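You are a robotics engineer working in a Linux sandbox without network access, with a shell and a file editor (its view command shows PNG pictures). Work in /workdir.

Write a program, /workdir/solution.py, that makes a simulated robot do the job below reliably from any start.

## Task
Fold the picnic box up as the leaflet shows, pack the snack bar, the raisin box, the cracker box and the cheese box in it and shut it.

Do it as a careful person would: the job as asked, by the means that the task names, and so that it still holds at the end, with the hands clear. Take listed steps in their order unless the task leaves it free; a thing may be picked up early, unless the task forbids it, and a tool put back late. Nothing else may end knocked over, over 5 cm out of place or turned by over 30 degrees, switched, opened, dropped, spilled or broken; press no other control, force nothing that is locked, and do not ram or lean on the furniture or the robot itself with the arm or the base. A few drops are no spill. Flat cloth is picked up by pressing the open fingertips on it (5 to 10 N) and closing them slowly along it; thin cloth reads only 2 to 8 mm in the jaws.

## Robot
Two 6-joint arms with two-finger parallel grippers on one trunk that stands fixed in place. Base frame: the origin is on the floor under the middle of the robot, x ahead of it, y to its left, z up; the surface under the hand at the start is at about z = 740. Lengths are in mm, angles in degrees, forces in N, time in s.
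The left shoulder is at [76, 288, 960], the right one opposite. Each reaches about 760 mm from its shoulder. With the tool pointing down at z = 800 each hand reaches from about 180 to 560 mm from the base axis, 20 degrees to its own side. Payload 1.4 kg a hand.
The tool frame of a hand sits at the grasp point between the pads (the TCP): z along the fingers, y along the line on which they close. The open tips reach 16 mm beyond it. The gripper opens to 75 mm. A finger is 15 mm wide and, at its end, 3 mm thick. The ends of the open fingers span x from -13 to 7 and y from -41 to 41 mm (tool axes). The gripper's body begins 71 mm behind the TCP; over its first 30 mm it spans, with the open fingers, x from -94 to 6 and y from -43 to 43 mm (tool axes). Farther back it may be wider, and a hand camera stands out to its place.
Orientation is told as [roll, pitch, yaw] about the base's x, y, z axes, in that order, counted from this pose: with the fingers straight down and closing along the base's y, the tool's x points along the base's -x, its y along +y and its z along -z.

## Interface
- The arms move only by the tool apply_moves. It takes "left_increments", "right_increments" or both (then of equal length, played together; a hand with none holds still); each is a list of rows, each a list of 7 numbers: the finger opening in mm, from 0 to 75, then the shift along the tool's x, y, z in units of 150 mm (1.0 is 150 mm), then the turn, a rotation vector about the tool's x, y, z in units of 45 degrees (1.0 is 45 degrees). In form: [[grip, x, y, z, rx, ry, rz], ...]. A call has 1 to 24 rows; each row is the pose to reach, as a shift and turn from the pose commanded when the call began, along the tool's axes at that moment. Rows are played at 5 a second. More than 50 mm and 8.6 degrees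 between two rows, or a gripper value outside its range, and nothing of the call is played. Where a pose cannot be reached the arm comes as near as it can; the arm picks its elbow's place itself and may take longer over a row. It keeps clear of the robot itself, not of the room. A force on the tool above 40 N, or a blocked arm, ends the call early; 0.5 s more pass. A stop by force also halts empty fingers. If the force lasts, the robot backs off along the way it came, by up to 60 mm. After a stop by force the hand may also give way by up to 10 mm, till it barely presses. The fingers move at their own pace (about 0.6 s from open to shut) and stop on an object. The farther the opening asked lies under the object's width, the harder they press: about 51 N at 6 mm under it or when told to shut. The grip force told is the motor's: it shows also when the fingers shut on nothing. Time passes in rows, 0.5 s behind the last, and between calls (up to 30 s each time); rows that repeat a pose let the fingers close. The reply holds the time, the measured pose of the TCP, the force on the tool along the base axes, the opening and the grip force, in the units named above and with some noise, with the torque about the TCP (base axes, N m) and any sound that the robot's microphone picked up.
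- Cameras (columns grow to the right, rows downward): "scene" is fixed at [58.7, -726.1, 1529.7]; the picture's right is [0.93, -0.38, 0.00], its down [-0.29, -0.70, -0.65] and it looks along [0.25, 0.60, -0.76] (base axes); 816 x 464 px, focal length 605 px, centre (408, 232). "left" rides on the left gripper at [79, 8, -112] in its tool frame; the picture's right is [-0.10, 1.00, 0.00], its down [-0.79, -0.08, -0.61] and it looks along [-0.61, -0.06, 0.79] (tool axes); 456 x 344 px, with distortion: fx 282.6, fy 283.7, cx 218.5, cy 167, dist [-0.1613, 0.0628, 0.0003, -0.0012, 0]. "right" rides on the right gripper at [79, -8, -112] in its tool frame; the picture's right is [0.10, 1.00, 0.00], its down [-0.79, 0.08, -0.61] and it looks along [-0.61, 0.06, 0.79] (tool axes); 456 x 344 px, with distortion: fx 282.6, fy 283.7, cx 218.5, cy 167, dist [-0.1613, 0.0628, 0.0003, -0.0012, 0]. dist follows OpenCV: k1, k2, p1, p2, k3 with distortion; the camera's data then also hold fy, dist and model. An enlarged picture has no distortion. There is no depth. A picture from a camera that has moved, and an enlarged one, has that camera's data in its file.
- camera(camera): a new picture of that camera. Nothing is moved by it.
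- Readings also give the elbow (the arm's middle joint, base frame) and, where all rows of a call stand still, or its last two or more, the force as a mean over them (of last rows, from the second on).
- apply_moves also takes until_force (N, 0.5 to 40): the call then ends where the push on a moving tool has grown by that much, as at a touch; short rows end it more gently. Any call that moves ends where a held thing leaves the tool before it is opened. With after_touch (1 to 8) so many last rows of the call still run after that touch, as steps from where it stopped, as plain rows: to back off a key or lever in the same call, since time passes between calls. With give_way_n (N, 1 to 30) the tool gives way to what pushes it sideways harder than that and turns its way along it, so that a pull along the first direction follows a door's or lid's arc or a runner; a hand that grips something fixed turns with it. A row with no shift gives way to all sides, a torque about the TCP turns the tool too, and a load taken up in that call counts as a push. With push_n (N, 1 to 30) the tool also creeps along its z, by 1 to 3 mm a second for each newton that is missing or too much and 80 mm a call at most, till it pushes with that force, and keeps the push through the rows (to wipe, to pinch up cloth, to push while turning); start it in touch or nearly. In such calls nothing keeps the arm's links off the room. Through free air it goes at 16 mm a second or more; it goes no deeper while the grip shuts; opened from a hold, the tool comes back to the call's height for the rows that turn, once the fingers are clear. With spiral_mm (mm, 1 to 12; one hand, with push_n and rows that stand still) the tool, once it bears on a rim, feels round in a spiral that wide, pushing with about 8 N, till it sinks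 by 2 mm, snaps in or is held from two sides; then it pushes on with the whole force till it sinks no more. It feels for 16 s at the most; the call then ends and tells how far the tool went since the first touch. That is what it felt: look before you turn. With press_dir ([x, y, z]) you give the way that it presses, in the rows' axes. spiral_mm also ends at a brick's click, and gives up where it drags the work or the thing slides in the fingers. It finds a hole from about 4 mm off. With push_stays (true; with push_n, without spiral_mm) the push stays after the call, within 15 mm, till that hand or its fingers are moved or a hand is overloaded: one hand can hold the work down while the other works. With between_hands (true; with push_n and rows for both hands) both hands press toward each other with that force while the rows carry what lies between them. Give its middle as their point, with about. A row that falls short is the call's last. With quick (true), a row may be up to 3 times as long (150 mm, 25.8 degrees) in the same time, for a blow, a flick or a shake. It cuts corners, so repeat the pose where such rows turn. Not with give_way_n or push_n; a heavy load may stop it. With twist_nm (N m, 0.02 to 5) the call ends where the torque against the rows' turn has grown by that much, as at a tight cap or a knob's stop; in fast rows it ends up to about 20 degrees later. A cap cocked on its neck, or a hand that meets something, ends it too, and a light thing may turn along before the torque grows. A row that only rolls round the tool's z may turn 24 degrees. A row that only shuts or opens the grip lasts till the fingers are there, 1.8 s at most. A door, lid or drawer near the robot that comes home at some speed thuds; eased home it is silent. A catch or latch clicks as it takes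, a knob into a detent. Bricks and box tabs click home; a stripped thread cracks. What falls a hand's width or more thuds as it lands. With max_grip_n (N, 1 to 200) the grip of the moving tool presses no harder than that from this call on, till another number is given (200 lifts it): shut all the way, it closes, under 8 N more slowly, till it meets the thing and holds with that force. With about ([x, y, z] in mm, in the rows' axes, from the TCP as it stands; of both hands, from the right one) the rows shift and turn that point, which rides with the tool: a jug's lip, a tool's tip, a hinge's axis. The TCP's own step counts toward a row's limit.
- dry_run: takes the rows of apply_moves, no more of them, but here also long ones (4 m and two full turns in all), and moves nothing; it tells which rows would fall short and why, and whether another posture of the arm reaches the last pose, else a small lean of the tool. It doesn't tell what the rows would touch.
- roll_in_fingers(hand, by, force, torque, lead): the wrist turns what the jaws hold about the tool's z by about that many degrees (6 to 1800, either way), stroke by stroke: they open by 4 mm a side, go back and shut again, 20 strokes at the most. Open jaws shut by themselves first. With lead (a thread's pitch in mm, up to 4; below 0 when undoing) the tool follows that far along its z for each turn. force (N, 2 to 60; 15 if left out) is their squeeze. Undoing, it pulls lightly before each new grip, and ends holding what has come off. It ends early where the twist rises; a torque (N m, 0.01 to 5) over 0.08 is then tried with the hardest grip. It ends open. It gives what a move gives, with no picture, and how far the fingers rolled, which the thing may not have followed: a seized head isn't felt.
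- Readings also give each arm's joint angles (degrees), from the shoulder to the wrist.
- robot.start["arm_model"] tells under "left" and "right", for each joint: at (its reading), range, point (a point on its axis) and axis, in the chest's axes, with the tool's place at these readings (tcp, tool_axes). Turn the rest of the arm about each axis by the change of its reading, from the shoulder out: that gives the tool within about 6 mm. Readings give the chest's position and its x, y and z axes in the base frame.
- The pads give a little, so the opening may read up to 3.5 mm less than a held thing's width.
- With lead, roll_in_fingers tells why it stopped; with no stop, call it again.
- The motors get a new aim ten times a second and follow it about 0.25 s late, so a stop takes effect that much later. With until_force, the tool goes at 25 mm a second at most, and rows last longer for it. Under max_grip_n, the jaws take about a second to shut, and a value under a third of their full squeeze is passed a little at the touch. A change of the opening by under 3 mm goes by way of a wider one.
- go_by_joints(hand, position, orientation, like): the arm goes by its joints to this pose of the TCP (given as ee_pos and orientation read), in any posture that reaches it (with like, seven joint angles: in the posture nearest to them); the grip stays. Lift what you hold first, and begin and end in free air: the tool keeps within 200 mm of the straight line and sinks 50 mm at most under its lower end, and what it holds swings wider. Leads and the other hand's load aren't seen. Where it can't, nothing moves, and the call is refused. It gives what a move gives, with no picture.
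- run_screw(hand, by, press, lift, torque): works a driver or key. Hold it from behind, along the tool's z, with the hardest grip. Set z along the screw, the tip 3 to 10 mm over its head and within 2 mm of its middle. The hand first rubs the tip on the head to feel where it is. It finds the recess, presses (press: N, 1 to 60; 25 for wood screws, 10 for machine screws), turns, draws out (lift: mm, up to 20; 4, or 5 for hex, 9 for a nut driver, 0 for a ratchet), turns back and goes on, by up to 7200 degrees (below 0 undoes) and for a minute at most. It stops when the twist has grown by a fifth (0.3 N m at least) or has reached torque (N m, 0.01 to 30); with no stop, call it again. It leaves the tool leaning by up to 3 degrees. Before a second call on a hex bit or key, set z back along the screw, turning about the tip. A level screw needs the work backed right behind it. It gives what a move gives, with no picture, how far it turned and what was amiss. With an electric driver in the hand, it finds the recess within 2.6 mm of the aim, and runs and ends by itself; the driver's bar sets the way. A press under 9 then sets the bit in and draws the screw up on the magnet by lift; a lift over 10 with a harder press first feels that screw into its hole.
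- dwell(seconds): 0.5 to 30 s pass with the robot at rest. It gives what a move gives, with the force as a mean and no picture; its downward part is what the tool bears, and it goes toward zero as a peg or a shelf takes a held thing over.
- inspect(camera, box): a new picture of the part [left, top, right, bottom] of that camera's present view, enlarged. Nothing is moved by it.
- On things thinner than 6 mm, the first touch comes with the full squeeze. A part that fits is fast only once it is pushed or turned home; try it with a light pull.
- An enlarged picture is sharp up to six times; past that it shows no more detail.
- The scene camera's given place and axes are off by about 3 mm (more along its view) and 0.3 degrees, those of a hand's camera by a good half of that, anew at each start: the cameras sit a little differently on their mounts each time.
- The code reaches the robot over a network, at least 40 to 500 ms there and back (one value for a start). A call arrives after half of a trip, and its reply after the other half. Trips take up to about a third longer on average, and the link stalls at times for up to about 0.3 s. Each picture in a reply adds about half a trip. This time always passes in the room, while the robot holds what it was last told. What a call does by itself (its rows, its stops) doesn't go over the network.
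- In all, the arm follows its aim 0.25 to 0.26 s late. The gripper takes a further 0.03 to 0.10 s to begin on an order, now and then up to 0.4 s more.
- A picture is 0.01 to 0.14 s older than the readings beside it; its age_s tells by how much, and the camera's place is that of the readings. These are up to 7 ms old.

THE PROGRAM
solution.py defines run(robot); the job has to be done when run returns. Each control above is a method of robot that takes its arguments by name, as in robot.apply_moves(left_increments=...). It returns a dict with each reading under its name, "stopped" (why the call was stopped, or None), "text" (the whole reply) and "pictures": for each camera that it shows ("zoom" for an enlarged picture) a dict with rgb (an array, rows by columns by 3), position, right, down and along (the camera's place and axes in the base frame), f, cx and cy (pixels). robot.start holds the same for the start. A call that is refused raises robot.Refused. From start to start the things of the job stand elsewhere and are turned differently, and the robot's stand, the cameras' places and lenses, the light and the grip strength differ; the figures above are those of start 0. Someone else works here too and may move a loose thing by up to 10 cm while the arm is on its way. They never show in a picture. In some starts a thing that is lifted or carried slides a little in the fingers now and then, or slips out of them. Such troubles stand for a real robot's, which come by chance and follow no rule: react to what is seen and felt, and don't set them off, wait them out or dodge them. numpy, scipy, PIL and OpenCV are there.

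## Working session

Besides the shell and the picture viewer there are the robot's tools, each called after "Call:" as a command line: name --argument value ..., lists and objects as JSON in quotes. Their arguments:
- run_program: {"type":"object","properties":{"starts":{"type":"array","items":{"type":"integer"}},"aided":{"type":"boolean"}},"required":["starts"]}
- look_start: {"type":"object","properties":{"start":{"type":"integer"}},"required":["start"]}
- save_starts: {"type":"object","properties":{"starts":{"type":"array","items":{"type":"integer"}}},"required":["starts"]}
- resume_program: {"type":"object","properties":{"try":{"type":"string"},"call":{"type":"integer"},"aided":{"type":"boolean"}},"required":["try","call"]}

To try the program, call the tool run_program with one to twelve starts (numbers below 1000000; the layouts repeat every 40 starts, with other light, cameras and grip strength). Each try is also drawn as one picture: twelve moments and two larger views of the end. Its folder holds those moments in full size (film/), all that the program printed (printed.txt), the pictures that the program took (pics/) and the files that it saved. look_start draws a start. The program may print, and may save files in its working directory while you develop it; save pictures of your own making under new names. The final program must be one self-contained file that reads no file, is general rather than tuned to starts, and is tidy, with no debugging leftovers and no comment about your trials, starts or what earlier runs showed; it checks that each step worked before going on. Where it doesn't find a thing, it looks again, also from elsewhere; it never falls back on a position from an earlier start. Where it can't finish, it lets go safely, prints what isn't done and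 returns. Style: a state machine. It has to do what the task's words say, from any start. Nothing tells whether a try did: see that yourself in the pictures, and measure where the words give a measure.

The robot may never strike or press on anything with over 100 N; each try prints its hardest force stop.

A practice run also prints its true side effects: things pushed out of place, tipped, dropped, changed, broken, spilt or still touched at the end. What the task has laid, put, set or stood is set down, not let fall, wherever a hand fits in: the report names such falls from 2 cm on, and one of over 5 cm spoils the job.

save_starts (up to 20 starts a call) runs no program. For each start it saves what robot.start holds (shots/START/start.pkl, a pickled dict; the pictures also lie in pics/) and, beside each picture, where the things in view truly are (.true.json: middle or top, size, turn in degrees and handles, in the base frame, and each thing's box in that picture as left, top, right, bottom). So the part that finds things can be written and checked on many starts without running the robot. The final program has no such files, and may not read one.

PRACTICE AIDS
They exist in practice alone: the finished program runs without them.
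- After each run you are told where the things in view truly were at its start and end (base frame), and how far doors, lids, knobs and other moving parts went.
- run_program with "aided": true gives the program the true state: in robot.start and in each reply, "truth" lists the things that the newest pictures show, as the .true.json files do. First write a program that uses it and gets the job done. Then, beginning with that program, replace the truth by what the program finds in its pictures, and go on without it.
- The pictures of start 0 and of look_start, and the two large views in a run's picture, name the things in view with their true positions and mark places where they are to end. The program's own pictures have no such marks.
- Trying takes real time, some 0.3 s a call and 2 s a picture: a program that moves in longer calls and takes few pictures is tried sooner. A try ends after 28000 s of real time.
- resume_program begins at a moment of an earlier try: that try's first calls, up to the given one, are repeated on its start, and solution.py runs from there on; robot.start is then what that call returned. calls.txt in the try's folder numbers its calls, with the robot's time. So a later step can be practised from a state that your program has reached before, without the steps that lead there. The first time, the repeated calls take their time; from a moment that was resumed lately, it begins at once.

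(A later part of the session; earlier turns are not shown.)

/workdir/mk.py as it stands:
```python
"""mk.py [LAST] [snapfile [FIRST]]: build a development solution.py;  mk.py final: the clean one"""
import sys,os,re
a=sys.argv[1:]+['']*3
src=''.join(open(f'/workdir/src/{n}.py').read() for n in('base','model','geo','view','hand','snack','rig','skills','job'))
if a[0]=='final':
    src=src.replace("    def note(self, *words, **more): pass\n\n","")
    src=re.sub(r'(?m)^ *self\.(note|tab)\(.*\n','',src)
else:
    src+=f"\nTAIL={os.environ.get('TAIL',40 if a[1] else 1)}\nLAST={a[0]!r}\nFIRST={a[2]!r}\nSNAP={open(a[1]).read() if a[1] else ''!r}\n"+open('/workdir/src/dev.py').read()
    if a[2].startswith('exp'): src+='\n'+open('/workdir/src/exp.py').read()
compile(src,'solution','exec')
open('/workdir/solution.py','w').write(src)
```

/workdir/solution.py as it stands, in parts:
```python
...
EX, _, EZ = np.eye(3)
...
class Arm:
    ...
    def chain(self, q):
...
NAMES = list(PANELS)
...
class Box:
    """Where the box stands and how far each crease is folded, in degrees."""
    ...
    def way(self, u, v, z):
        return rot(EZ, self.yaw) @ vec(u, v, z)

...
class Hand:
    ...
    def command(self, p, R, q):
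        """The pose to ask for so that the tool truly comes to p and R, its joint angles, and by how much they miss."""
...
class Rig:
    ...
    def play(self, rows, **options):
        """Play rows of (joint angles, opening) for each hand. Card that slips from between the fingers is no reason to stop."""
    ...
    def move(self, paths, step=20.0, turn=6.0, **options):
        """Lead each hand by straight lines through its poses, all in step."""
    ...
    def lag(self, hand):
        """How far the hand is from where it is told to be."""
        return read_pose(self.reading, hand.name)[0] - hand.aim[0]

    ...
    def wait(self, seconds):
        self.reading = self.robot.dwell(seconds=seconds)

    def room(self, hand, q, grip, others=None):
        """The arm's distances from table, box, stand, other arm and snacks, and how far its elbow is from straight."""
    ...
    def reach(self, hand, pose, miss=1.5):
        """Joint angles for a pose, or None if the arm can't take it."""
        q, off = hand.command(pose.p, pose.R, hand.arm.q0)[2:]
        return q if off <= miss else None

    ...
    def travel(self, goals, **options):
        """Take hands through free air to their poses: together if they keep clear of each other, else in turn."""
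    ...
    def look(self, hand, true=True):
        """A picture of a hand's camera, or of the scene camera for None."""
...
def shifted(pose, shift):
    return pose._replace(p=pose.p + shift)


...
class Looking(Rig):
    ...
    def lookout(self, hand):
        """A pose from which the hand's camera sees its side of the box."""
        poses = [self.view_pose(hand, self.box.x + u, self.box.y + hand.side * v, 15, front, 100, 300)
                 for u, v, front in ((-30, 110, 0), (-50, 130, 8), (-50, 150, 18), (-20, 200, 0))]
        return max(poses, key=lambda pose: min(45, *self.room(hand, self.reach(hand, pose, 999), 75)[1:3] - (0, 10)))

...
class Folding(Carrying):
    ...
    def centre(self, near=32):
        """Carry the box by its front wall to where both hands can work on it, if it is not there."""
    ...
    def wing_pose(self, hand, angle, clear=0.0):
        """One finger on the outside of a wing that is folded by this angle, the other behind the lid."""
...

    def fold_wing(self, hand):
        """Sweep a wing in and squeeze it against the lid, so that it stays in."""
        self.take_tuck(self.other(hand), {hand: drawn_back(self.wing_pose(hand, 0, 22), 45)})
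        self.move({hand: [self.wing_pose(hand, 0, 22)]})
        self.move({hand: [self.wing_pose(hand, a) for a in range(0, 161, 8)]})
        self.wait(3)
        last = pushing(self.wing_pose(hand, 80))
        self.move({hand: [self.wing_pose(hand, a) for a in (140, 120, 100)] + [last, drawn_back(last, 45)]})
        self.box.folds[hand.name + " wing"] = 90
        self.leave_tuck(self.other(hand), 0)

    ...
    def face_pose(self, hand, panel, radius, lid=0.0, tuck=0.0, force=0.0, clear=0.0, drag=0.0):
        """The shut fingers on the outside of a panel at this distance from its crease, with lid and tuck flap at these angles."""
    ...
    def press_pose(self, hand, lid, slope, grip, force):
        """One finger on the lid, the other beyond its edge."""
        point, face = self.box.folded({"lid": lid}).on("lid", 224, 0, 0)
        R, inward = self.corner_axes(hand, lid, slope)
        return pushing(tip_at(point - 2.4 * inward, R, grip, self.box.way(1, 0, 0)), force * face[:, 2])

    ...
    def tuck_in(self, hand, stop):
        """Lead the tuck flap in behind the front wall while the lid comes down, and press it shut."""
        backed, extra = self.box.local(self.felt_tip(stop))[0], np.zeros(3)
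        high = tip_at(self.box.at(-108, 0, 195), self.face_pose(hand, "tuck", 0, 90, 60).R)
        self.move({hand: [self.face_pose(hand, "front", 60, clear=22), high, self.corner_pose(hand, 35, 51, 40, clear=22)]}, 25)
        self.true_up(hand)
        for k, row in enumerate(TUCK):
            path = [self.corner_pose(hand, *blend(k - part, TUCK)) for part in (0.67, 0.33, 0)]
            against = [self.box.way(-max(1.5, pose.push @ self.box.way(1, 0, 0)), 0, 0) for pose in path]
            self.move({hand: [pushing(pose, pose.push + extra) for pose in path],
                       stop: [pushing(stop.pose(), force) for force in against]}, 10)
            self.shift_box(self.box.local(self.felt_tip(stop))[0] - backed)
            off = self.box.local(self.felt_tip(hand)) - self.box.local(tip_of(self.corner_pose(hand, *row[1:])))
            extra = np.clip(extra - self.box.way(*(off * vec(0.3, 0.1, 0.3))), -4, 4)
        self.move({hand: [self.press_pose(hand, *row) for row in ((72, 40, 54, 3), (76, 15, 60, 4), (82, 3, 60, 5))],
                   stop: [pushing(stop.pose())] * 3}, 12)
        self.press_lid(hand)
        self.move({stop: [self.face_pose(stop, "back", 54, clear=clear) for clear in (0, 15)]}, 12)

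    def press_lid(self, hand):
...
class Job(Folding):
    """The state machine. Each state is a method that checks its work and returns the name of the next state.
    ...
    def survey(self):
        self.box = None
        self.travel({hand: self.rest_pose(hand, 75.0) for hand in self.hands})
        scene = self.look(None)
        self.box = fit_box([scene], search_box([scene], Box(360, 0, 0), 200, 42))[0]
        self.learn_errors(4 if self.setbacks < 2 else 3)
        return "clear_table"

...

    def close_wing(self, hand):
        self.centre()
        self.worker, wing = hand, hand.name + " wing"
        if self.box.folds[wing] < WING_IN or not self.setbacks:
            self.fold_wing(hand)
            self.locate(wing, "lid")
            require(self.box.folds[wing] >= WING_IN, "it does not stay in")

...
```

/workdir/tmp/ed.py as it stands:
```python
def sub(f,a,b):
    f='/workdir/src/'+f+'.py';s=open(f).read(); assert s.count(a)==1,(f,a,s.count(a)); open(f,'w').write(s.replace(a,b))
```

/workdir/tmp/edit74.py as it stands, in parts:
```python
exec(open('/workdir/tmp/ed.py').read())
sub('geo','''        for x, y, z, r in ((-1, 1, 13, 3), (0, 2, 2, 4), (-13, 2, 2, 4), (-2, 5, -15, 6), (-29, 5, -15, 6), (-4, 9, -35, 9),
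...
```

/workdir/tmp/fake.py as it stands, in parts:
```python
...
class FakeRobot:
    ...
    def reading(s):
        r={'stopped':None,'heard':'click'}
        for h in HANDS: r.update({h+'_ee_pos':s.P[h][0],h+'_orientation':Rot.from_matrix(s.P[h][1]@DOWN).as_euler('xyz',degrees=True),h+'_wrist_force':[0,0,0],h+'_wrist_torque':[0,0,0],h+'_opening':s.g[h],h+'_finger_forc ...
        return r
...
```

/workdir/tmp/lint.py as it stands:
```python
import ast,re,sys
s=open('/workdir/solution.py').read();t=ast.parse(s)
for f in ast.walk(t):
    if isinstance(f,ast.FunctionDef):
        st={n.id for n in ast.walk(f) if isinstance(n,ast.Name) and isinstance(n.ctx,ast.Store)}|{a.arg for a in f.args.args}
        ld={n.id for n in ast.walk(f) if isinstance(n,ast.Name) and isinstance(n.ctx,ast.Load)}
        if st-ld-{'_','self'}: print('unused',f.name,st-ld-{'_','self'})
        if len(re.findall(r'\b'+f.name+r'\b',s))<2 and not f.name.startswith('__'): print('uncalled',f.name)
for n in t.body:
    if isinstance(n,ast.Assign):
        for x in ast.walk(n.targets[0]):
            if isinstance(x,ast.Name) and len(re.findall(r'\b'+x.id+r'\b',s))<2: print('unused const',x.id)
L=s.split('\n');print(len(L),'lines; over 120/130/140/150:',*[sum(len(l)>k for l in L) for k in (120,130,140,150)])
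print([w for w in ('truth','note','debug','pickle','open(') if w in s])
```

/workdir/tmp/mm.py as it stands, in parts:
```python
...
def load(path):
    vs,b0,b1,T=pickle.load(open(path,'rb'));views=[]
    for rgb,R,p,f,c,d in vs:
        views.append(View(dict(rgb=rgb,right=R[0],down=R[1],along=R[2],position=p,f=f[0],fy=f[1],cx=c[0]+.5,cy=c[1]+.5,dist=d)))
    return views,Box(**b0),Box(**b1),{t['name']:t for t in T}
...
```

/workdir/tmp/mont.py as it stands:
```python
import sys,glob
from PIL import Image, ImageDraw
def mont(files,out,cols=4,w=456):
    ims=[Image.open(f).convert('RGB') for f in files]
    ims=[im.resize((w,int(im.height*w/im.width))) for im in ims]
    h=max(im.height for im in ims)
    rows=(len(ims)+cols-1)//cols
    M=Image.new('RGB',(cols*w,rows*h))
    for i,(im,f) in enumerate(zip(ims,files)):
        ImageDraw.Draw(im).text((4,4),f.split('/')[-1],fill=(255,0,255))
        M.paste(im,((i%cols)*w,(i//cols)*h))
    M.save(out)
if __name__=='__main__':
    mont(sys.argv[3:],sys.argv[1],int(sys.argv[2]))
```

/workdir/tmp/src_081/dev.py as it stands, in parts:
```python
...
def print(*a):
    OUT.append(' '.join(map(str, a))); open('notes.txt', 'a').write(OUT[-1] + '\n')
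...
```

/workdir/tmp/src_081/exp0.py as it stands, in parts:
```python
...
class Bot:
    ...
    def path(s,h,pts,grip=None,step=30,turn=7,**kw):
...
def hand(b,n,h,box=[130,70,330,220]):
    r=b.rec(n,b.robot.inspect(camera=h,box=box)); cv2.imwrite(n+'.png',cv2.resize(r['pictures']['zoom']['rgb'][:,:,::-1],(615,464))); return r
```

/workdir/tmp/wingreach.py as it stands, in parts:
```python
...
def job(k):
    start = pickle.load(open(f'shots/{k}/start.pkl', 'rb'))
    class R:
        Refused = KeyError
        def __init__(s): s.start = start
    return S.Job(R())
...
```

View /workdir/tmp/m.png

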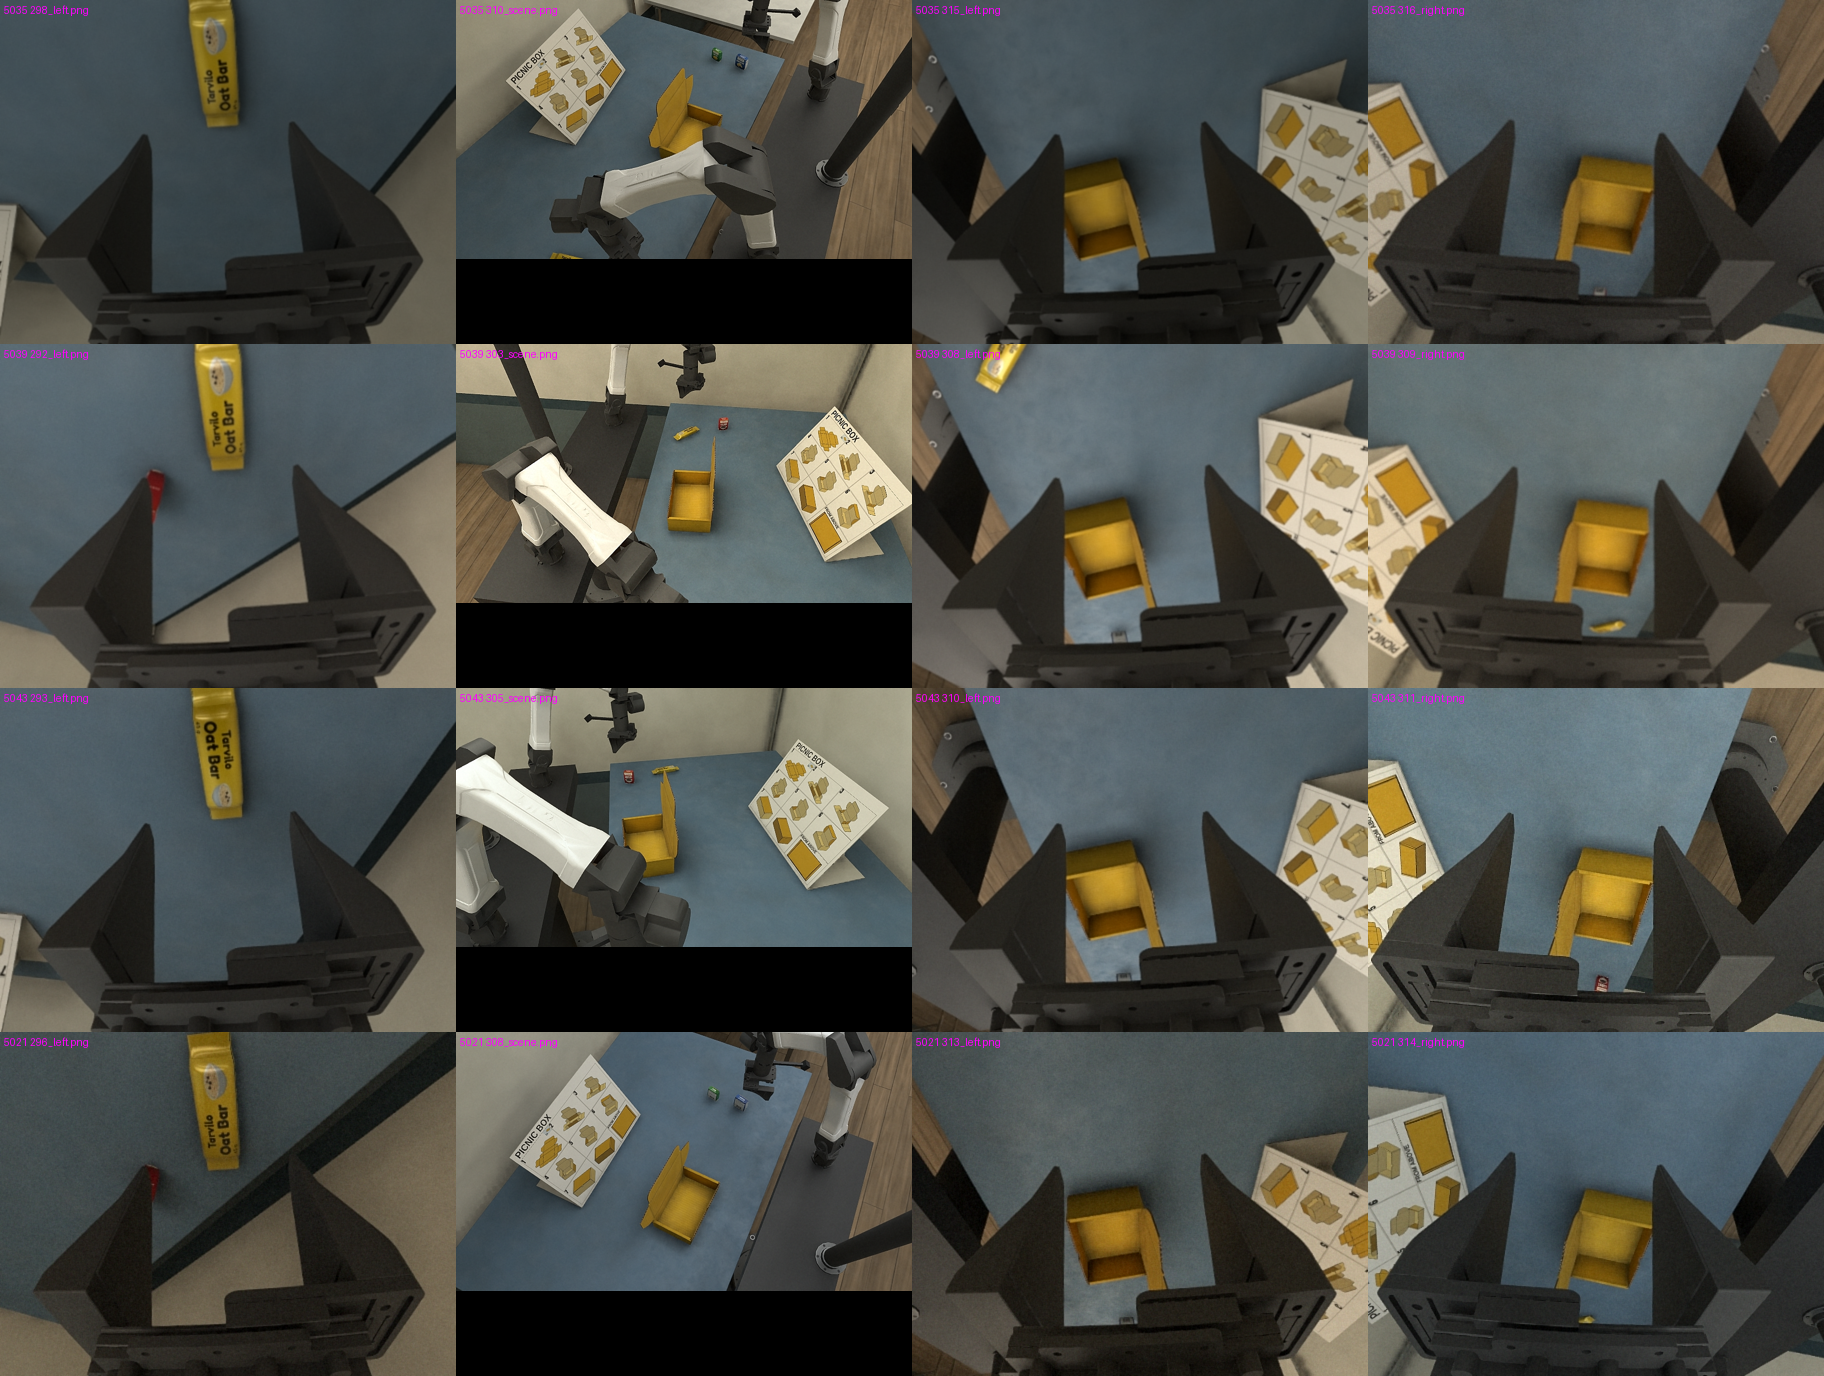

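```bash
cd /workdir; python3 tmp/mont.py tmp/m2.png 3 runs/081_start5042/pics/412_left.png runs/081_start5042/pics/413_right.png runs/081_start5042/pics/000_scene.png runs/081_start5042/pics/439_left.png runs/081_start5042/pics/440_right.png runs/081_start5042/pics/437_scene.png runs/081_start5036/pics/414_left.png runs/081_start5036/pics/415_right.png runs/081_start5036/pics/421_scene.png
```

```text
(no output)
```

View /workdir/tmp/m2.png

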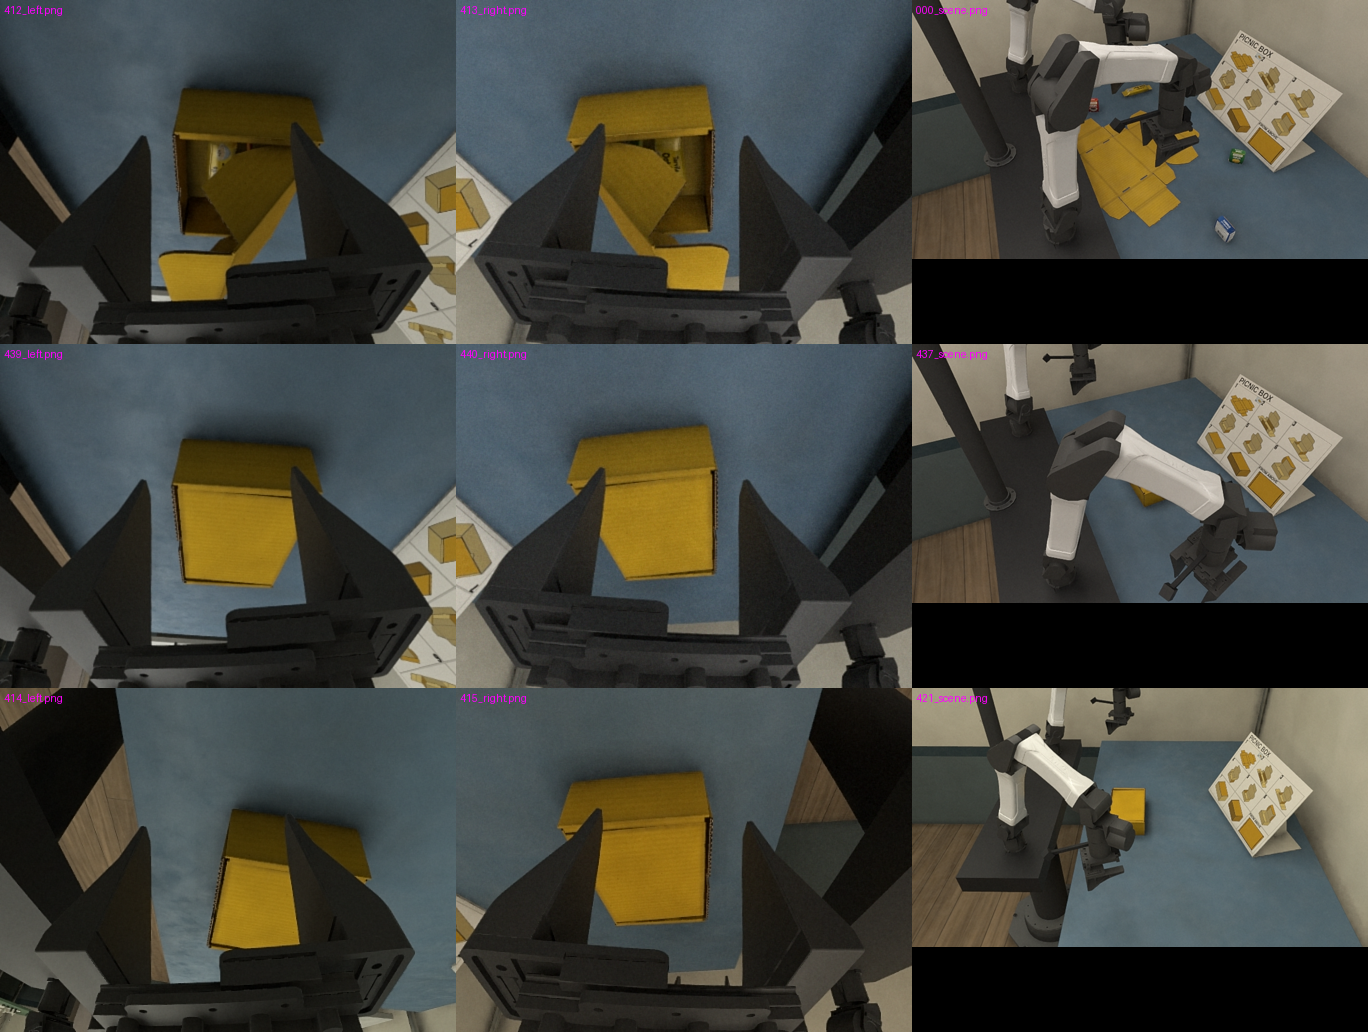

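```bash
cd /workdir; grep -h -B3 -A1 "blocked" runs/0[67]*/notes.txt | cut -c1-230 | head -50
```

```text
(no output)
```

```bash
cd /workdir; for f in runs/081_start5036/pics/{394,414,423}_left.json runs/081_start5042/pics/{412,439}_left.json; do python3 -c "
import json,sys; d=json.load(open('$f')); print('$f'[-22:], {k:v for k,v in d.items() if k in ('position','right','down','along','age_s')})"; done; sed -n 352,373p runs/081_start5036/calls.txt | sed 's/ s apply_moves//' | tr '\n' ';'; echo; python3 - <<'E'
import glob,json,numpy as np
for r in sorted(glob.glob('runs/078_start*')+glob.glob('runs/081_start*')):
    L=open(r+'/calls.txt').read().splitlines(); T=[float(l.split()[1]) for l in L]
    k=max(i for i,l in enumerate(L) if 'dwell' in l)
    print(r[-4:],[round(T[j]-T[j-1],1) for j in range(k+1,min(len(T),k+6))],end=' | ')
E
```

```text
036/pics/394_left.json {'position': [361.0, 284.1, 982.9], 'right': [0.9988, 0.0308, -0.0393], 'down': [0.0499, -0.6346, 0.7713], 'along': [-0.0012, -0.7723, -0.6353], 'age_s': 0.087}
036/pics/414_left.json {'position': [364.5, 281.7, 982.4], 'right': [0.9988, 0.0236, -0.0428], 'down': [0.0481, -0.6326, 0.773], 'along': [-0.0089, -0.7741, -0.633], 'age_s': 0.087}
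036/pics/423_left.json {'position': [361.7, 276.9, 982.9], 'right': [0.999, 0.028, -0.0354], 'down': [0.0451, -0.6334, 0.7725], 'along': [-0.0008, -0.7733, -0.634], 'age_s': 0.097}
042/pics/412_left.json {'position': [388.5, 298.1, 984.1], 'right': [0.9938, 0.0735, -0.0838], 'down': [0.1115, -0.6379, 0.7619], 'along': [0.0025, -0.7665, -0.6421], 'age_s': 0.077}
042/pics/439_left.json {'position': [390.9, 298.7, 982.2], 'right': [0.9923, 0.0742, -0.0989], 'down': [0.1235, -0.644, 0.755], 'along': [-0.0077, -0.7614, -0.6482], 'age_s': 0.072}
352 837.1;353 838.6;354 840.1;355 841.7;356 844.2;357 846.0;358 852.9 s dwell;359 856.2;360 857.7;361 861.5;362 861.9 s camera;363 862.5 s camera;364 866.3;365 868.6;366 869.9;367 872.3;368 875.5;369 875.8 s camera;370 879.3;371 879.8 s camera;372 880.3 s camera;373 896.9;
5020 [3.1, 1.3, 3.8, 0.1, 0.3] | 5021 [3.2, 1.4, 4.1, 0.3, 0.4] | 5022 [3.2, 1.5, 4.2, 0.3, 0.4] | 5023 [3.1, 1.3, 3.5, 0.2, 0.3] | 5024 [3.0, 1.2, 4.1, 0.0, 0.1] | 5025 [3.1, 1.4, 4.1, 0.2, 0.3] | 5026 [3.2, 1.4, 4.1, 0.3, 0.3] | 5027 [3.1, 1.1, 3.8, 0.1, 0.1] | 5028 [3.1, 1.4, 4.0, 0.2, 0.3] | 5029 [3.0, 1.3, 4.1, 0.2, 0.2] | 5030 [3.1, 1.4, 3.8, 0.3, 0.3] | 5031 [3.0, 1.3, 4.2, 0.1, 0.2] | 5032 [3.2, 1.3, 3.9, 0.3, 0.3] | 5033 [3.2, 1.4, 4.2, 0.3, 0.4] | 5034 [3.1, 1.2, 3.9, 0.1, 0.2] | 5035 [3.0, 1.2, 4.0, 0.1, 0.1] | 5036 [3.3, 1.5, 3.8, 0.4, 0.6] | 5037 [2.3, 2.0, 3.6, 1.8, 1.5] | 5038 [3.0, 1.1, 4.0, 0.0, 0.1] | 5039 [3.1, 1.2, 3.8, 0.1, 0.1] | 5040 [3.2, 1.4, 4.0, 0.3, 0.3] | 5041 [3.1, 1.3, 3.9, 0.2, 0.2] | 5042 [3.1, 1.3, 4.4, 1.1, 2.0] | 5043 [3.0, 1.2, 3.8, 0.1, 0.1] | 
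```

```bash
cd /workdir; python3 tmp/mont.py tmp/m2.png 3 runs/081_start5036/pics/{394_left,414_left,423_left,395_right,415_right,424_right}.png; cat runs/081_start5036/pics/414_left.json
```

```text
{"position": [364.5, 281.7, 982.4], "right": [0.9988, 0.0236, -0.0428], "down": [0.0481, -0.6326, 0.773], "along": [-0.0089, -0.7741, -0.633], "f": 282.6, "cx": 218.5, "cy": 167.0, "fy": 283.7, "dist": [-0.1613, 0.0628, 0.0003, -0.0012, 0], "model": "radial", "age_s": 0.087}
```

View /workdir/tmp/m2.png

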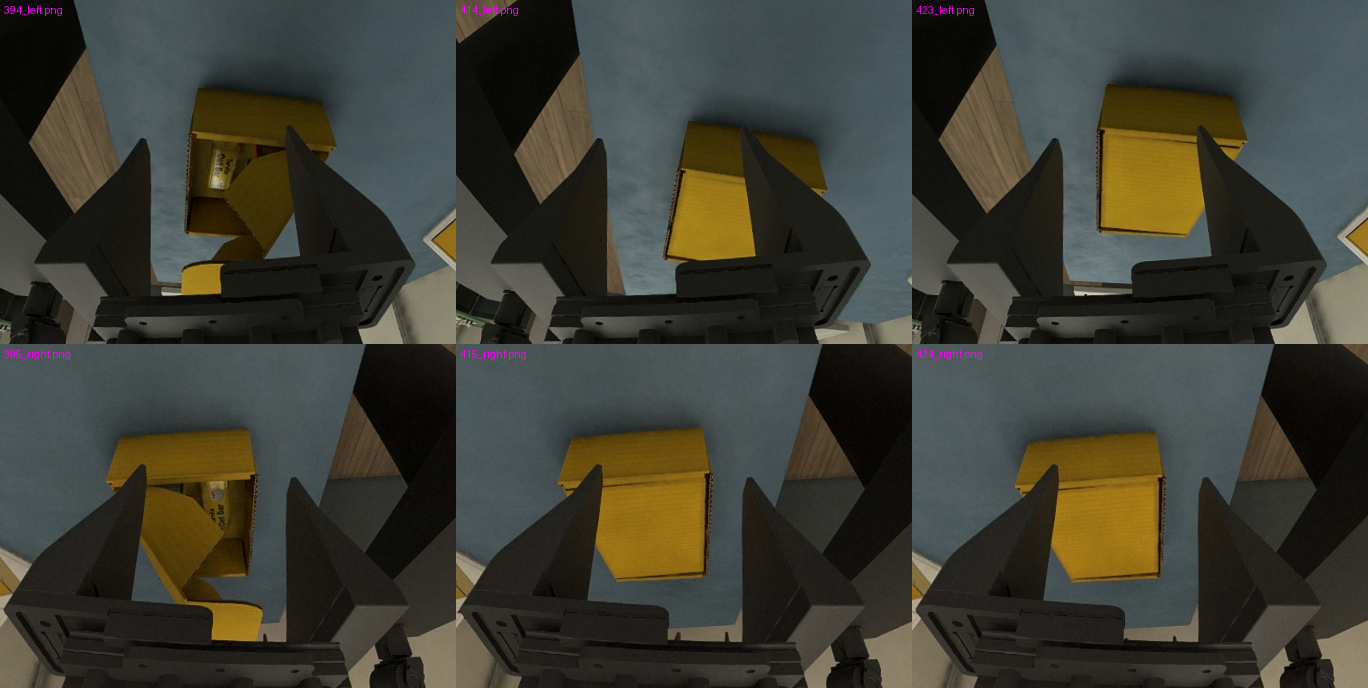

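```bash
cd /workdir; cp tmp/final_081.py solution.py; cat >> solution.py <<'E'


def run(robot):
    j = Job(robot)
    j.survey()
    F = {n: 90 for n in NAMES if n != "floor"}
    L, R = j.hands
    for k, pose in enumerate(((423, 3, 2), (403, -6, -1), (423, 3, 2), (403, -6, -1), (430, 8, 3), (415, 0, 0))):
        j.box = Box(*pose, {**F, "front": 86})
        try:
            j.travel({L: j.face_pose(L, "back", 54, clear=15), R: shifted(j.press_pose(R, 90, -3, 60, 0), 110 * EZ)})
            print(k, "from", j.reading["left_joint angles"], j.reading["left_wrist_force"])
            plan = j.plan(L, j.lookout(L))
            print("  rows", len(plan), "max step", np.abs(np.diff([L.q] + [q for q, g in plan], axis=0)).max(0).round(1))
            j.travel({hand: j.lookout(hand) for hand in j.hands})
        except Trouble as t:
            print("  TROUBLE", t)
        r = j.reading
        print("  at", r["time_s"], r["left_joint angles"], j.lag(L).round(1), r["left_wrist_force"], r["left_wrist_torque"])
        a = j.look(L)
        j.wait(1.5)
        b = j.look(L)
        g = [cv2.cvtColor(v.rgb, cv2.COLOR_RGB2GRAY)[:120].astype(np.float32) for v in (a, b)]
        print("  picture shift", np.round(cv2.phaseCorrelate(*g)[0], 1), "diff", np.abs(g[0] - g[1]).mean().round(1))
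E
```

```text
(no output)
```

Call:
run_program --starts '[5036,5042]' --aided true

```text
start 5036: the program ran to its end; ended at 122 s after 63 calls; force stops 0; side effects: none; picture: runs/082_start5036/film.png
truly, at the start (base frame, mm): picnic box middle [418.0, 38.0, 741.0], turned -93.0 degrees; snack bar middle [623.0, 368.0, 750.0], turned 67.0 degrees; picnic box inside top [422.0, 38.0, 743.0], turned -93.0 degrees; raisin box middle [390.0, 379.0, 768.0], turned -180.0 degrees; cracker box middle [508.0, -349.0, 768.0], turned -51.0 degrees; cheese box middle [389.0, -328.0, 765.0], turned 152.0 degrees; picnic box right front ear middle [315.0, -92.0, 741.0], turned to -0.0 degrees (shut 90.0, open 0.0); picnic box right wall top middle [409.0, -137.0, 741.0], turned to 0.0 degrees (shut 90.0, open 0.0); picnic box right outer wall middle [411.0, -102.0, 741.0], turned to 0.0 degrees (shut 90.0, open 0.0); picnic box right inner wall middle [408.0, -171.0, 741.0], turned to 0.0 degrees (shut 90.0, open 0.0); picnic box left front ear middle [328.0, 177.0, 741.0], turned to -0.0 degrees (shut 90.0, open 0.0); picnic box front wall middle [321.0, 43.0, 741.0], turned to 0.0 degrees (shut 90.0, open 0.0); picnic box left outer wall middle [425.0, 178.0, 741.0], turned to 0.0 degrees (shut 90.0, open 0.0); picnic box left wall top middle [427.0, 212.0, 741.0], turned to 0.0 degrees (shut 90.0, open 0.0); picnic box right back ear middle [508.0, -102.0, 741.0], turned to 0.0 degrees (shut 90.0, open 0.0); picnic box left inner wall middle [429.0, 247.0, 741.0], turned to 0.0 degrees (shut 90.0, open 0.0)
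truly, at the end (base frame, mm): picnic box middle [418.0, 38.0, 741.0], turned -93.0 degrees; snack bar middle [623.0, 368.0, 750.0], turned 67.0 degrees; picnic box inside top [422.0, 38.0, 743.0], turned -93.0 degrees; raisin box middle [390.0, 379.0, 768.0], turned -180.0 degrees; cracker box middle [508.0, -349.0, 768.0], turned -51.0 degrees; cheese box middle [389.0, -328.0, 765.0], turned 152.0 degrees; picnic box right inner wall middle [408.0, -171.0, 741.0], turned to 0.0 degrees (shut 90.0, open 0.0); picnic box left front ear middle [328.0, 177.0, 741.0], turned to -0.0 degrees (shut 90.0, open 0.0); picnic box left outer wall middle [425.0, 178.0, 741.0], turned to 0.0 degrees (shut 90.0, open 0.0); picnic box right wall top middle [409.0, -137.0, 741.0], turned to 0.0 degrees (shut 90.0, open 0.0); picnic box left wall top middle [427.0, 212.0, 741.0], turned to 0.0 degrees (shut 90.0, open 0.0); picnic box left inner wall middle [429.0, 247.0, 741.0], turned to 0.0 degrees (shut 90.0, open 0.0); picnic box right outer wall middle [411.0, -102.0, 741.0], turned to 0.0 degrees (shut 90.0, open 0.0); picnic box right front ear middle [315.0, -92.0, 741.0], turned to -0.0 degrees (shut 90.0, open 0.0); picnic box left back ear middle [522.0, 168.0, 741.0], turned to 0.0 degrees (shut 90.0, open 0.0); picnic box front wall middle [321.0, 43.0, 741.0], turned to 0.0 degrees (shut 90.0, open 0.0)
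truly, parts that move: picnic box right front ear turns from 90 (shut) to 0 (open) degrees: -0 at the start, -0 to -0 on the way, -0 at the end; picnic box right wall top turns from 90 (shut) to 0 (open) degrees: 0 at the start, 0 to 0 on the way, 0 at the end; picnic box right outer wall turns from 90 (shut) to 0 (open) degrees: 0 at the start, 0 to 0 on the way, 0 at the end; picnic box right inner wall turns from 90 (shut) to 0 (open) degrees: 0 at the start, 0 to 0 on the way, 0 at the end; picnic box left front ear turns from 90 (shut) to 0 (open) degrees: -0 at the start, -0 to -0 on the way, -0 at the end; picnic box front wall turns from 90 (shut) to 0 (open) degrees: 0 at the start, 0 to 0 on the way, 0 at the end; picnic box left outer wall turns from 90 (shut) to 0 (open) degrees: 0 at the start, 0 to 0 on the way, 0 at the end; picnic box left wall top turns from 90 (shut) to 0 (open) degrees: 0 at the start, 0 to 0 on the way, 0 at the end
0 from [21.3, 75.3, 0.0, 30.7, 64.8, 47.1, -33.9] [8.4, -2.4, -1.8]
  rows 13 max step [5.3 6.7 6.3 6.2 3.3 5.7]
  at 52.9 [18.7, 19.4, 0.0, 100.4, 57.5, 76.7, -64.1] [-0.1  0.7  1.5] [1.3, -0.1, 2.5] [-0.01, 0.02, -0.07]
  picture shift [0. 0.] diff 2.5
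1 from [23.5, 80.1, 0.0, 20.8, 73.7, 46.2, -36.4] [5.2, -1.9, -1.4]
  rows 11 max step [ 3.7  9.8 12.5  5.6  6.2  4.3]
  at 65.7 [21.4, 16.2, 0.0, 105.7, 55.5, 77.1, -61.3] [-3.9  1.2 -2.8] [-4.5, 1.6, -0.6] [0.03, 0.03, -0.08]
  picture shift [-33.    0.3] diff 18.8
2 from [21.5, 76.8, 0.0, 27.5, 66.4, 47.2, -34.7] [5.4, -0.8, -1.9]
  rows 13 max step [5.3 6.7 6.3 6.2 3.3 5.7]
  at 78.6 [19.2, 20.1, 0.0, 99.7, 57.8, 77.0, -63.4] [ 0.2 -2.4  0.6] [-4.4, 1.4, 0.6] [-0.01, 0.06, -0.05]
  picture shift [-0.   0.1] diff 5.8
3 from [23.5, 82.4, 0.0, 15.7, 75.4, 46.1, -36.5] [-1.6, 0.8, 2.0]
  rows 11 max step [ 3.7  9.8 12.5  5.6  6.2  4.3]
  at 91.6 [21.3, 16.3, 0.0, 105.1, 56.0, 77.0, -61.4] [-2.8  1.3 -0.8] [-4.8, 1.5, -1.3] [0.0, 0.03, -0.06]
  picture shift [-1.2 -0.8] diff 12.7
4 from [20.4, 73.2, 0.0, 34.4, 61.6, 47.6, -34.3] [2.4, -0.6, 1.3]
  rows 13 max step [5.2 6.2 5.5 6.2 3.2 5.8]
  at 104.7 [17.8, 20.7, 0.0, 98.3, 58.8, 76.7, -64.8] [-0.8  0.2  2.7] [3.1, -0.3, 0.6] [-0.05, 0.05, -0.02]
  picture shift [0.1 0.1] diff 2.9
5 from [22.3, 81.2, 0.0, 17.6, 72.7, 46.6, -35.7] [-0.5, 0.8, 1.2]
  rows 11 max step [ 3.6  9.7 12.6  5.6  6.2  4.3]
  at 117.9 [19.7, 18.3, 0.0, 102.5, 56.8, 77.0, -63.0] [-2.   1.  -0.7] [-3.6, 1.6, -0.6] [-0.02, 0.04, -0.02]
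  picture shift [  0.4 -55. ] diff 23.6

start 5042: the program ran to its end; ended at 107 s after 63 calls; force stops 0; side effects: none; picture: runs/082_start5042/film.png
truly, at the start (base frame, mm): picnic box middle [272.0, -73.0, 741.0], turned -74.0 degrees; snack bar middle [488.0, 252.0, 750.0], turned 180.0 degrees; picnic box inside top [276.0, -72.0, 743.0], turned -74.0 degrees; raisin box middle [289.0, 212.0, 768.0], turned -23.0 degrees; cracker box middle [453.0, -418.0, 768.0], turned 97.0 degrees; cheese box middle [639.0, -221.0, 765.0], turned -39.0 degrees; picnic box right wall top middle [320.0, -241.0, 741.0], turned to 0.0 degrees (shut 90.0, open 0.0); picnic box left back ear middle [327.0, 83.0, 741.0], turned to 0.0 degrees (shut 90.0, open 0.0); picnic box right outer wall middle [311.0, -208.0, 741.0], turned to 0.0 degrees (shut 90.0, open 0.0); picnic box right inner wall middle [330.0, -274.0, 741.0], turned to 0.0 degrees (shut 90.0, open 0.0); picnic box left outer wall middle [233.0, 61.0, 741.0], turned to 0.0 degrees (shut 90.0, open 0.0); picnic box left wall top middle [223.0, 95.0, 741.0], turned to 0.0 degrees (shut 90.0, open 0.0); picnic box right back ear middle [402.0, -176.0, 741.0], turned to 0.0 degrees (shut 90.0, open 0.0); picnic box right front ear middle [216.0, -230.0, 741.0], turned to -0.0 degrees (shut 90.0, open 0.0); picnic box left lid wing middle [426.0, 97.0, 741.0], turned to 0.0 degrees (shut 90.0, open 0.0); picnic box left inner wall middle [214.0, 128.0, 741.0], turned to 0.0 degrees (shut 90.0, open 0.0)
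truly, at the end (base frame, mm): picnic box middle [272.0, -73.0, 741.0], turned -74.0 degrees; snack bar middle [488.0, 252.0, 750.0], turned 180.0 degrees; picnic box inside top [276.0, -72.0, 743.0], turned -74.0 degrees; raisin box middle [289.0, 212.0, 768.0], turned -23.0 degrees; cracker box middle [453.0, -418.0, 768.0], turned 97.0 degrees; cheese box middle [639.0, -221.0, 765.0], turned -39.0 degrees; picnic box right back ear middle [402.0, -176.0, 741.0], turned to 0.0 degrees (shut 90.0, open 0.0); picnic box right outer wall middle [311.0, -208.0, 741.0], turned to 0.0 degrees (shut 90.0, open 0.0); picnic box right wall top middle [320.0, -241.0, 741.0], turned to 0.0 degrees (shut 90.0, open 0.0); picnic box right inner wall middle [330.0, -274.0, 741.0], turned to 0.0 degrees (shut 90.0, open 0.0); picnic box left back ear middle [327.0, 83.0, 741.0], turned to 0.0 degrees (shut 90.0, open 0.0); picnic box left lid wing middle [426.0, 97.0, 741.0], turned to 0.0 degrees (shut 90.0, open 0.0); picnic box right lid wing middle [494.0, -134.0, 741.0], turned to 0.0 degrees (shut 90.0, open 0.0); picnic box back wall middle [366.0, -46.0, 741.0], turned to -0.0 degrees (shut 90.0, open 0.0); picnic box left inner wall middle [214.0, 128.0, 741.0], turned to 0.0 degrees (shut 90.0, open 0.0); picnic box right front ear middle [216.0, -230.0, 741.0], turned to -0.0 degrees (shut 90.0, open 0.0)
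truly, parts that move: picnic box right wall top turns from 90 (shut) to 0 (open) degrees: 0 at the start, 0 to 0 on the way, 0 at the end; picnic box left back ear turns from 90 (shut) to 0 (open) degrees: 0 at the start, 0 to 0 on the way, 0 at the end; picnic box right outer wall turns from 90 (shut) to 0 (open) degrees: 0 at the start, 0 to 0 on the way, 0 at the end; picnic box right inner wall turns from 90 (shut) to 0 (open) degrees: 0 at the start, 0 to 0 on the way, 0 at the end; picnic box left outer wall turns from 90 (shut) to 0 (open) degrees: 0 at the start, 0 to 0 on the way, 0 at the end; picnic box left wall top turns from 90 (shut) to 0 (open) degrees: 0 at the start, 0 to 0 on the way, 0 at the end; picnic box right back ear turns from 90 (shut) to 0 (open) degrees: 0 at the start, 0 to 0 on the way, 0 at the end; picnic box right front ear turns from 90 (shut) to 0 (open) degrees: -0 at the start, -0 to -0 on the way, -0 at the end
0 from [21.0, 77.1, 0.0, 27.5, 68.6, 46.6, -32.2] [5.3, -1.5, -1.1]
  rows 13 max step [5.3 6.9 6.6 6.2 3.3 5.7]
  at 45.8 [18.3, 20.2, 0.0, 100.1, 59.9, 76.7, -61.5] [-3.   0.8  0.3] [1.3, 0.3, -1.7] [-0.02, 0.06, -0.01]
  picture shift [-44.  -26.9] diff 17.4
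1 from [22.8, 80.0, 0.0, 20.9, 75.1, 46.0, -34.0] [3.8, -0.4, -1.1]
  rows 11 max step [ 3.7  9.6 12.   5.6  6.2  4.2]
  TROUBLE a move was cut short, stopped in row 11 (left hand): the arm was blocked; the commanded pose is now the measured one
  at 57.7 [21.1, 16.1, 0.0, 105.7, 55.1, 76.7, -58.6] [-0. -0. -0.] [-4.3, 2.4, -0.3] [0.0, -0.01, -0.04]
  picture shift [110.3  38. ] diff 28.9
2 from [20.8, 78.1, 0.0, 25.7, 70.0, 46.7, -32.3] [6.9, -2.8, -2.5]
  rows 13 max step [5.3 6.9 6.6 6.2 3.3 5.7]
  at 69.2 [17.9, 20.1, 0.0, 100.1, 60.7, 76.8, -61.7] [-5.4  4.3  0.6] [-4.5, 1.4, -1.1] [-0.01, 0.0, -0.03]
  picture shift [-88.2 -56.9] diff 21.9
3 from [22.9, 79.2, 0.0, 23.9, 74.2, 46.2, -33.8] [6.5, -2.1, -2.0]
  rows 11 max step [ 3.7  9.6 12.   5.6  6.2  4.2]
  TROUBLE a move was cut short, stopped in row 11 (left hand): the arm was blocked; the commanded pose is now the measured one
  at 80.7 [21.3, 16.8, 0.0, 105.1, 56.6, 76.8, -58.6] [-0.  0. -0.] [-0.6, 0.9, -1.0] [0.04, 0.0, -0.07]
  picture shift [-1.5 78.6] diff 20.8
4 from [20.3, 73.6, 0.0, 34.2, 64.4, 47.7, -31.8] [8.8, -2.0, -1.7]
  rows 13 max step [5.2 6.3 5.7 6.2 3.2 5.8]
  at 92.0 [16.8, 20.7, 0.0, 98.5, 61.3, 76.8, -62.9] [-4.2  4.7  3.7] [5.5, -0.3, -0.3] [-0.04, 0.04, -0.02]
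  picture shift [1.  0.3] diff 2.7
5 from [21.6, 80.2, 0.0, 21.4, 74.0, 46.2, -33.7] [5.8, -1.9, -1.7]
  rows 11 max step [ 3.6  9.4 12.   5.5  6.2  4.2]
  TROUBLE a move was cut short, stopped in row 11 (left hand): the arm was blocked; the commanded pose is now the measured one
  at 103.9 [18.9, 17.7, 0.0, 102.6, 57.6, 76.7, -61.1] [-0.  0. -0.] [-4.1, 1.0, -1.4] [0.01, -0.01, 0.03]
  picture shift [-92.8  38.7] diff 26.1
```

```bash
cd /workdir; cp tmp/final_081.py solution.py
```

```text
(no output)
```

```bash
cd /workdir; python3 - <<'E'
exec(open('tmp/ed.py').read())
sub('skills', '''        self.move({stop: [self.face_pose(stop, "back", 54, clear=clear) for clear in (0, 15)]}, 12)
''', '''        self.leave_back_wall(stop)

    def leave_back_wall(self, hand):
        """Lead the hand out from behind the box; slowly, as a stretched arm swings when it is bent fast."""
        on, off = (self.face_pose(hand, "back", 54, clear=clear) for clear in (0, 15))
        self.move({hand: [on, off] + [shifted(off, self.box.way(u, hand.side * v, z)) for u, v, z in ((0, 40, 35), (-80, 130, 70))]}, 13)
''')
sub('skills', '''    def fold_wing(self, hand):
''', '''    def wings_in_reach(self):
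        """Whether both arms get behind the wings with some bend left in the elbow."""
        poses = {hand: self.wing_pose(hand, 0, 22) for hand in self.hands}
        return all(self.room(hand, self.reach(hand, pose, 999), pose.grip)[5] > 36 for hand, pose in poses.items())

    def fold_wing(self, hand):
''')
sub('job', '''    def close_wing(self, hand):
        self.centre()
''', '''    def close_wing(self, hand):
        self.centre(32 if self.wings_in_reach() and self.setbacks != 2 else 8)
''')
E
python3 mk.py final; python3 tmp/lint.py; cp solution.py tmp/final_083.py
cat > tmp/blocked.py <<'E'
import sys; sys.path.insert(0,'tmp')
from wingreach import *
j = job(2); L, R = j.hands
class Rob:
    Refused = KeyError
    def apply_moves(s, **k): s.n = len(k['left_increments']); return {**j.reading, 'stopped': None}
j.robot = Rob()
for pose in ((423, 3, 2), (403, -6, -1), (440, 10, 5), (440, -15, -7), (385, 0, 0), (390, -20, 7), (400, 25, -8)):
    j.box = S.Box(*pose, {**F, 'lid': 90, 'tuck': 90, 'left wing': 90, 'right wing': 90})
    for h, p in ((L, j.face_pose(L, 'back', 54)), (R, S.shifted(j.press_pose(R, 90, -3, 60, 0), 110 * S.EZ))):
        h.q = h.command(p.p, p.R, h.arm.q0)[2]; h.aim = h.arm.chain(h.q)[:2]; h.grip = p.grip; h.goal = None
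    rec = []; play = j.play; j.play = lambda rows, **o: (rec.extend(rows[L]), play(rows, **o)); q0 = L.q
    j.leave_back_wall(L); j.play = play
    rooms = np.array([j.room(L, q, g) for q, g in rec]); pl = j.plan(L, j.lookout(L))
    print(pose, 'out rows', len(rec), 'box gap', rooms[:, 1].round().astype(int).tolist()[:9], 'arm', rooms[:, 3].min().round(), 'elbow', rooms[:, 5].min().round(), 'step', np.abs(np.diff([q0] + [q for q, g in rec], axis=0)).max().round(1), '| plan', len(pl), np.abs(np.diff([L.q] + [q for q, g in pl], axis=0)).max(0).round(1))
print('wings ok:')
for y in (-20, 0, 20):
    for yaw in (-8, -5, -3, 0, 3, 5, 8):
        s = ''
        for x in range(385, 441, 5):
            j.box = S.Box(x, y, yaw, F); s += '+' if j.wings_in_reach() else '.'
        print(y, yaw, s, end='  ')
    print()
E
python3 tmp/blocked.py; grep -h "^== right_wing" -B1 runs/077*/notes.txt runs/07[0-3]*/notes.txt | grep -o "est [-0-9. ]*" | awk '{printf "(%d %d %d) ", $2,$3,$4}'
```

```text
2067 lines; over 120/130/140/150: 66 9 0 0
[]
(423, 3, 2) out rows 18 box gap [8, 15, 18, 23, 26, 30, 34, 39, 38] arm 57.0 elbow 35.0 step 6.7 | plan 7 [3.7 4.7 2.6 5.6 6.2 3.9]
(403, -6, -1) out rows 18 box gap [8, 15, 20, 23, 26, 29, 34, 39, 37] arm 56.0 elbow 31.0 step 7.6 | plan 7 [3.8 5.9 4.  5.7 6.2 3.9]
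(440, 10, 5) out rows 18 box gap [8, 15, 17, 24, 26, 30, 35, 40, 39] arm 54.0 elbow 43.0 step 5.6 | plan 7 [3.5 3.4 2.8 5.5 6.  5. ]
(440, -15, -7) out rows 18 box gap [7, 8, 11, 13, 17, 22, 27, 32, 35] arm 42.0 elbow 10.0 step 15.2 | plan 7 [3.4 6.3 5.7 5.3 6.1 3.5]
(385, 0, 0) out rows 18 box gap [8, 16, 20, 24, 26, 30, 34, 39, 37] arm 61.0 elbow 49.0 step 5.0 | plan 7 [4.  5.7 3.3 6.  6.2 4.1]
(390, -20, 7) out rows 18 box gap [8, 15, 20, 24, 26, 30, 34, 40, 38] arm 71.0 elbow 58.0 step 4.5 | plan 8 [3.8 3.3 2.2 5.8 5.2 4.3]
(400, 25, -8) out rows 18 box gap [8, 15, 19, 22, 24, 28, 33, 38, 36] arm 40.0 elbow 10.0 step 12.7 | plan 7 [3.  6.  8.6 6.6 5.6 2.4]
wings ok:
-20 -8 ++..........  -20 -5 ++++++......  -20 -3 +++++++++...  -20 0 +++++++++++.  -20 3 +++++++.....  -20 5 ++++........  -20 8 +++.........  
0 -8 +...........  0 -5 +++++.......  0 -3 ++++++++....  0 0 ++++++++++++  0 3 ++++++++....  0 5 +++++.......  0 8 +...........  
20 -8 +++.........  20 -5 ++++........  20 -3 +++++++.....  20 0 +++++++++++.  20 3 +++++++++...  20 5 ++++++......  20 8 ++..........  
(417 -1 2) (391 -6 2) (406 8 2) (417 4 3) (400 3 -2) (401 -6 1) (403 -4 1) (402 0 0) (403 4 2) (396 0 0) (398 -5 -2) (393 9 0) (402 4 3) (399 0 -2) (399 1 3) (416 -16 -7) (410 4 1) (389 9 4) (407 0 3) (401 0 0) (398 5 3) (395 0 -2) (422 6 0) (405 -2 1) (399 3 4) (397 8 0) (397 1 2) (400 -1 5) (402 -7 -1) (401 8 2) (394 5 4) (405 3 5) 
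```

```bash
cd /workdir; for f in runs/0[5-7]*/notes.txt; do awk -v f=$f '/^== /{st=$2} / placed /{if(st=="pack")p++} / rim /{if(p>0 && (st=="pack"||st~/wing|tuck/)) {print f, st, p, $0; n=1; next}} n==1&&/measure/{print "     ", $0; n=0}' $f; done | cut -c1-170 | head -30
```

```text
(no output)
```

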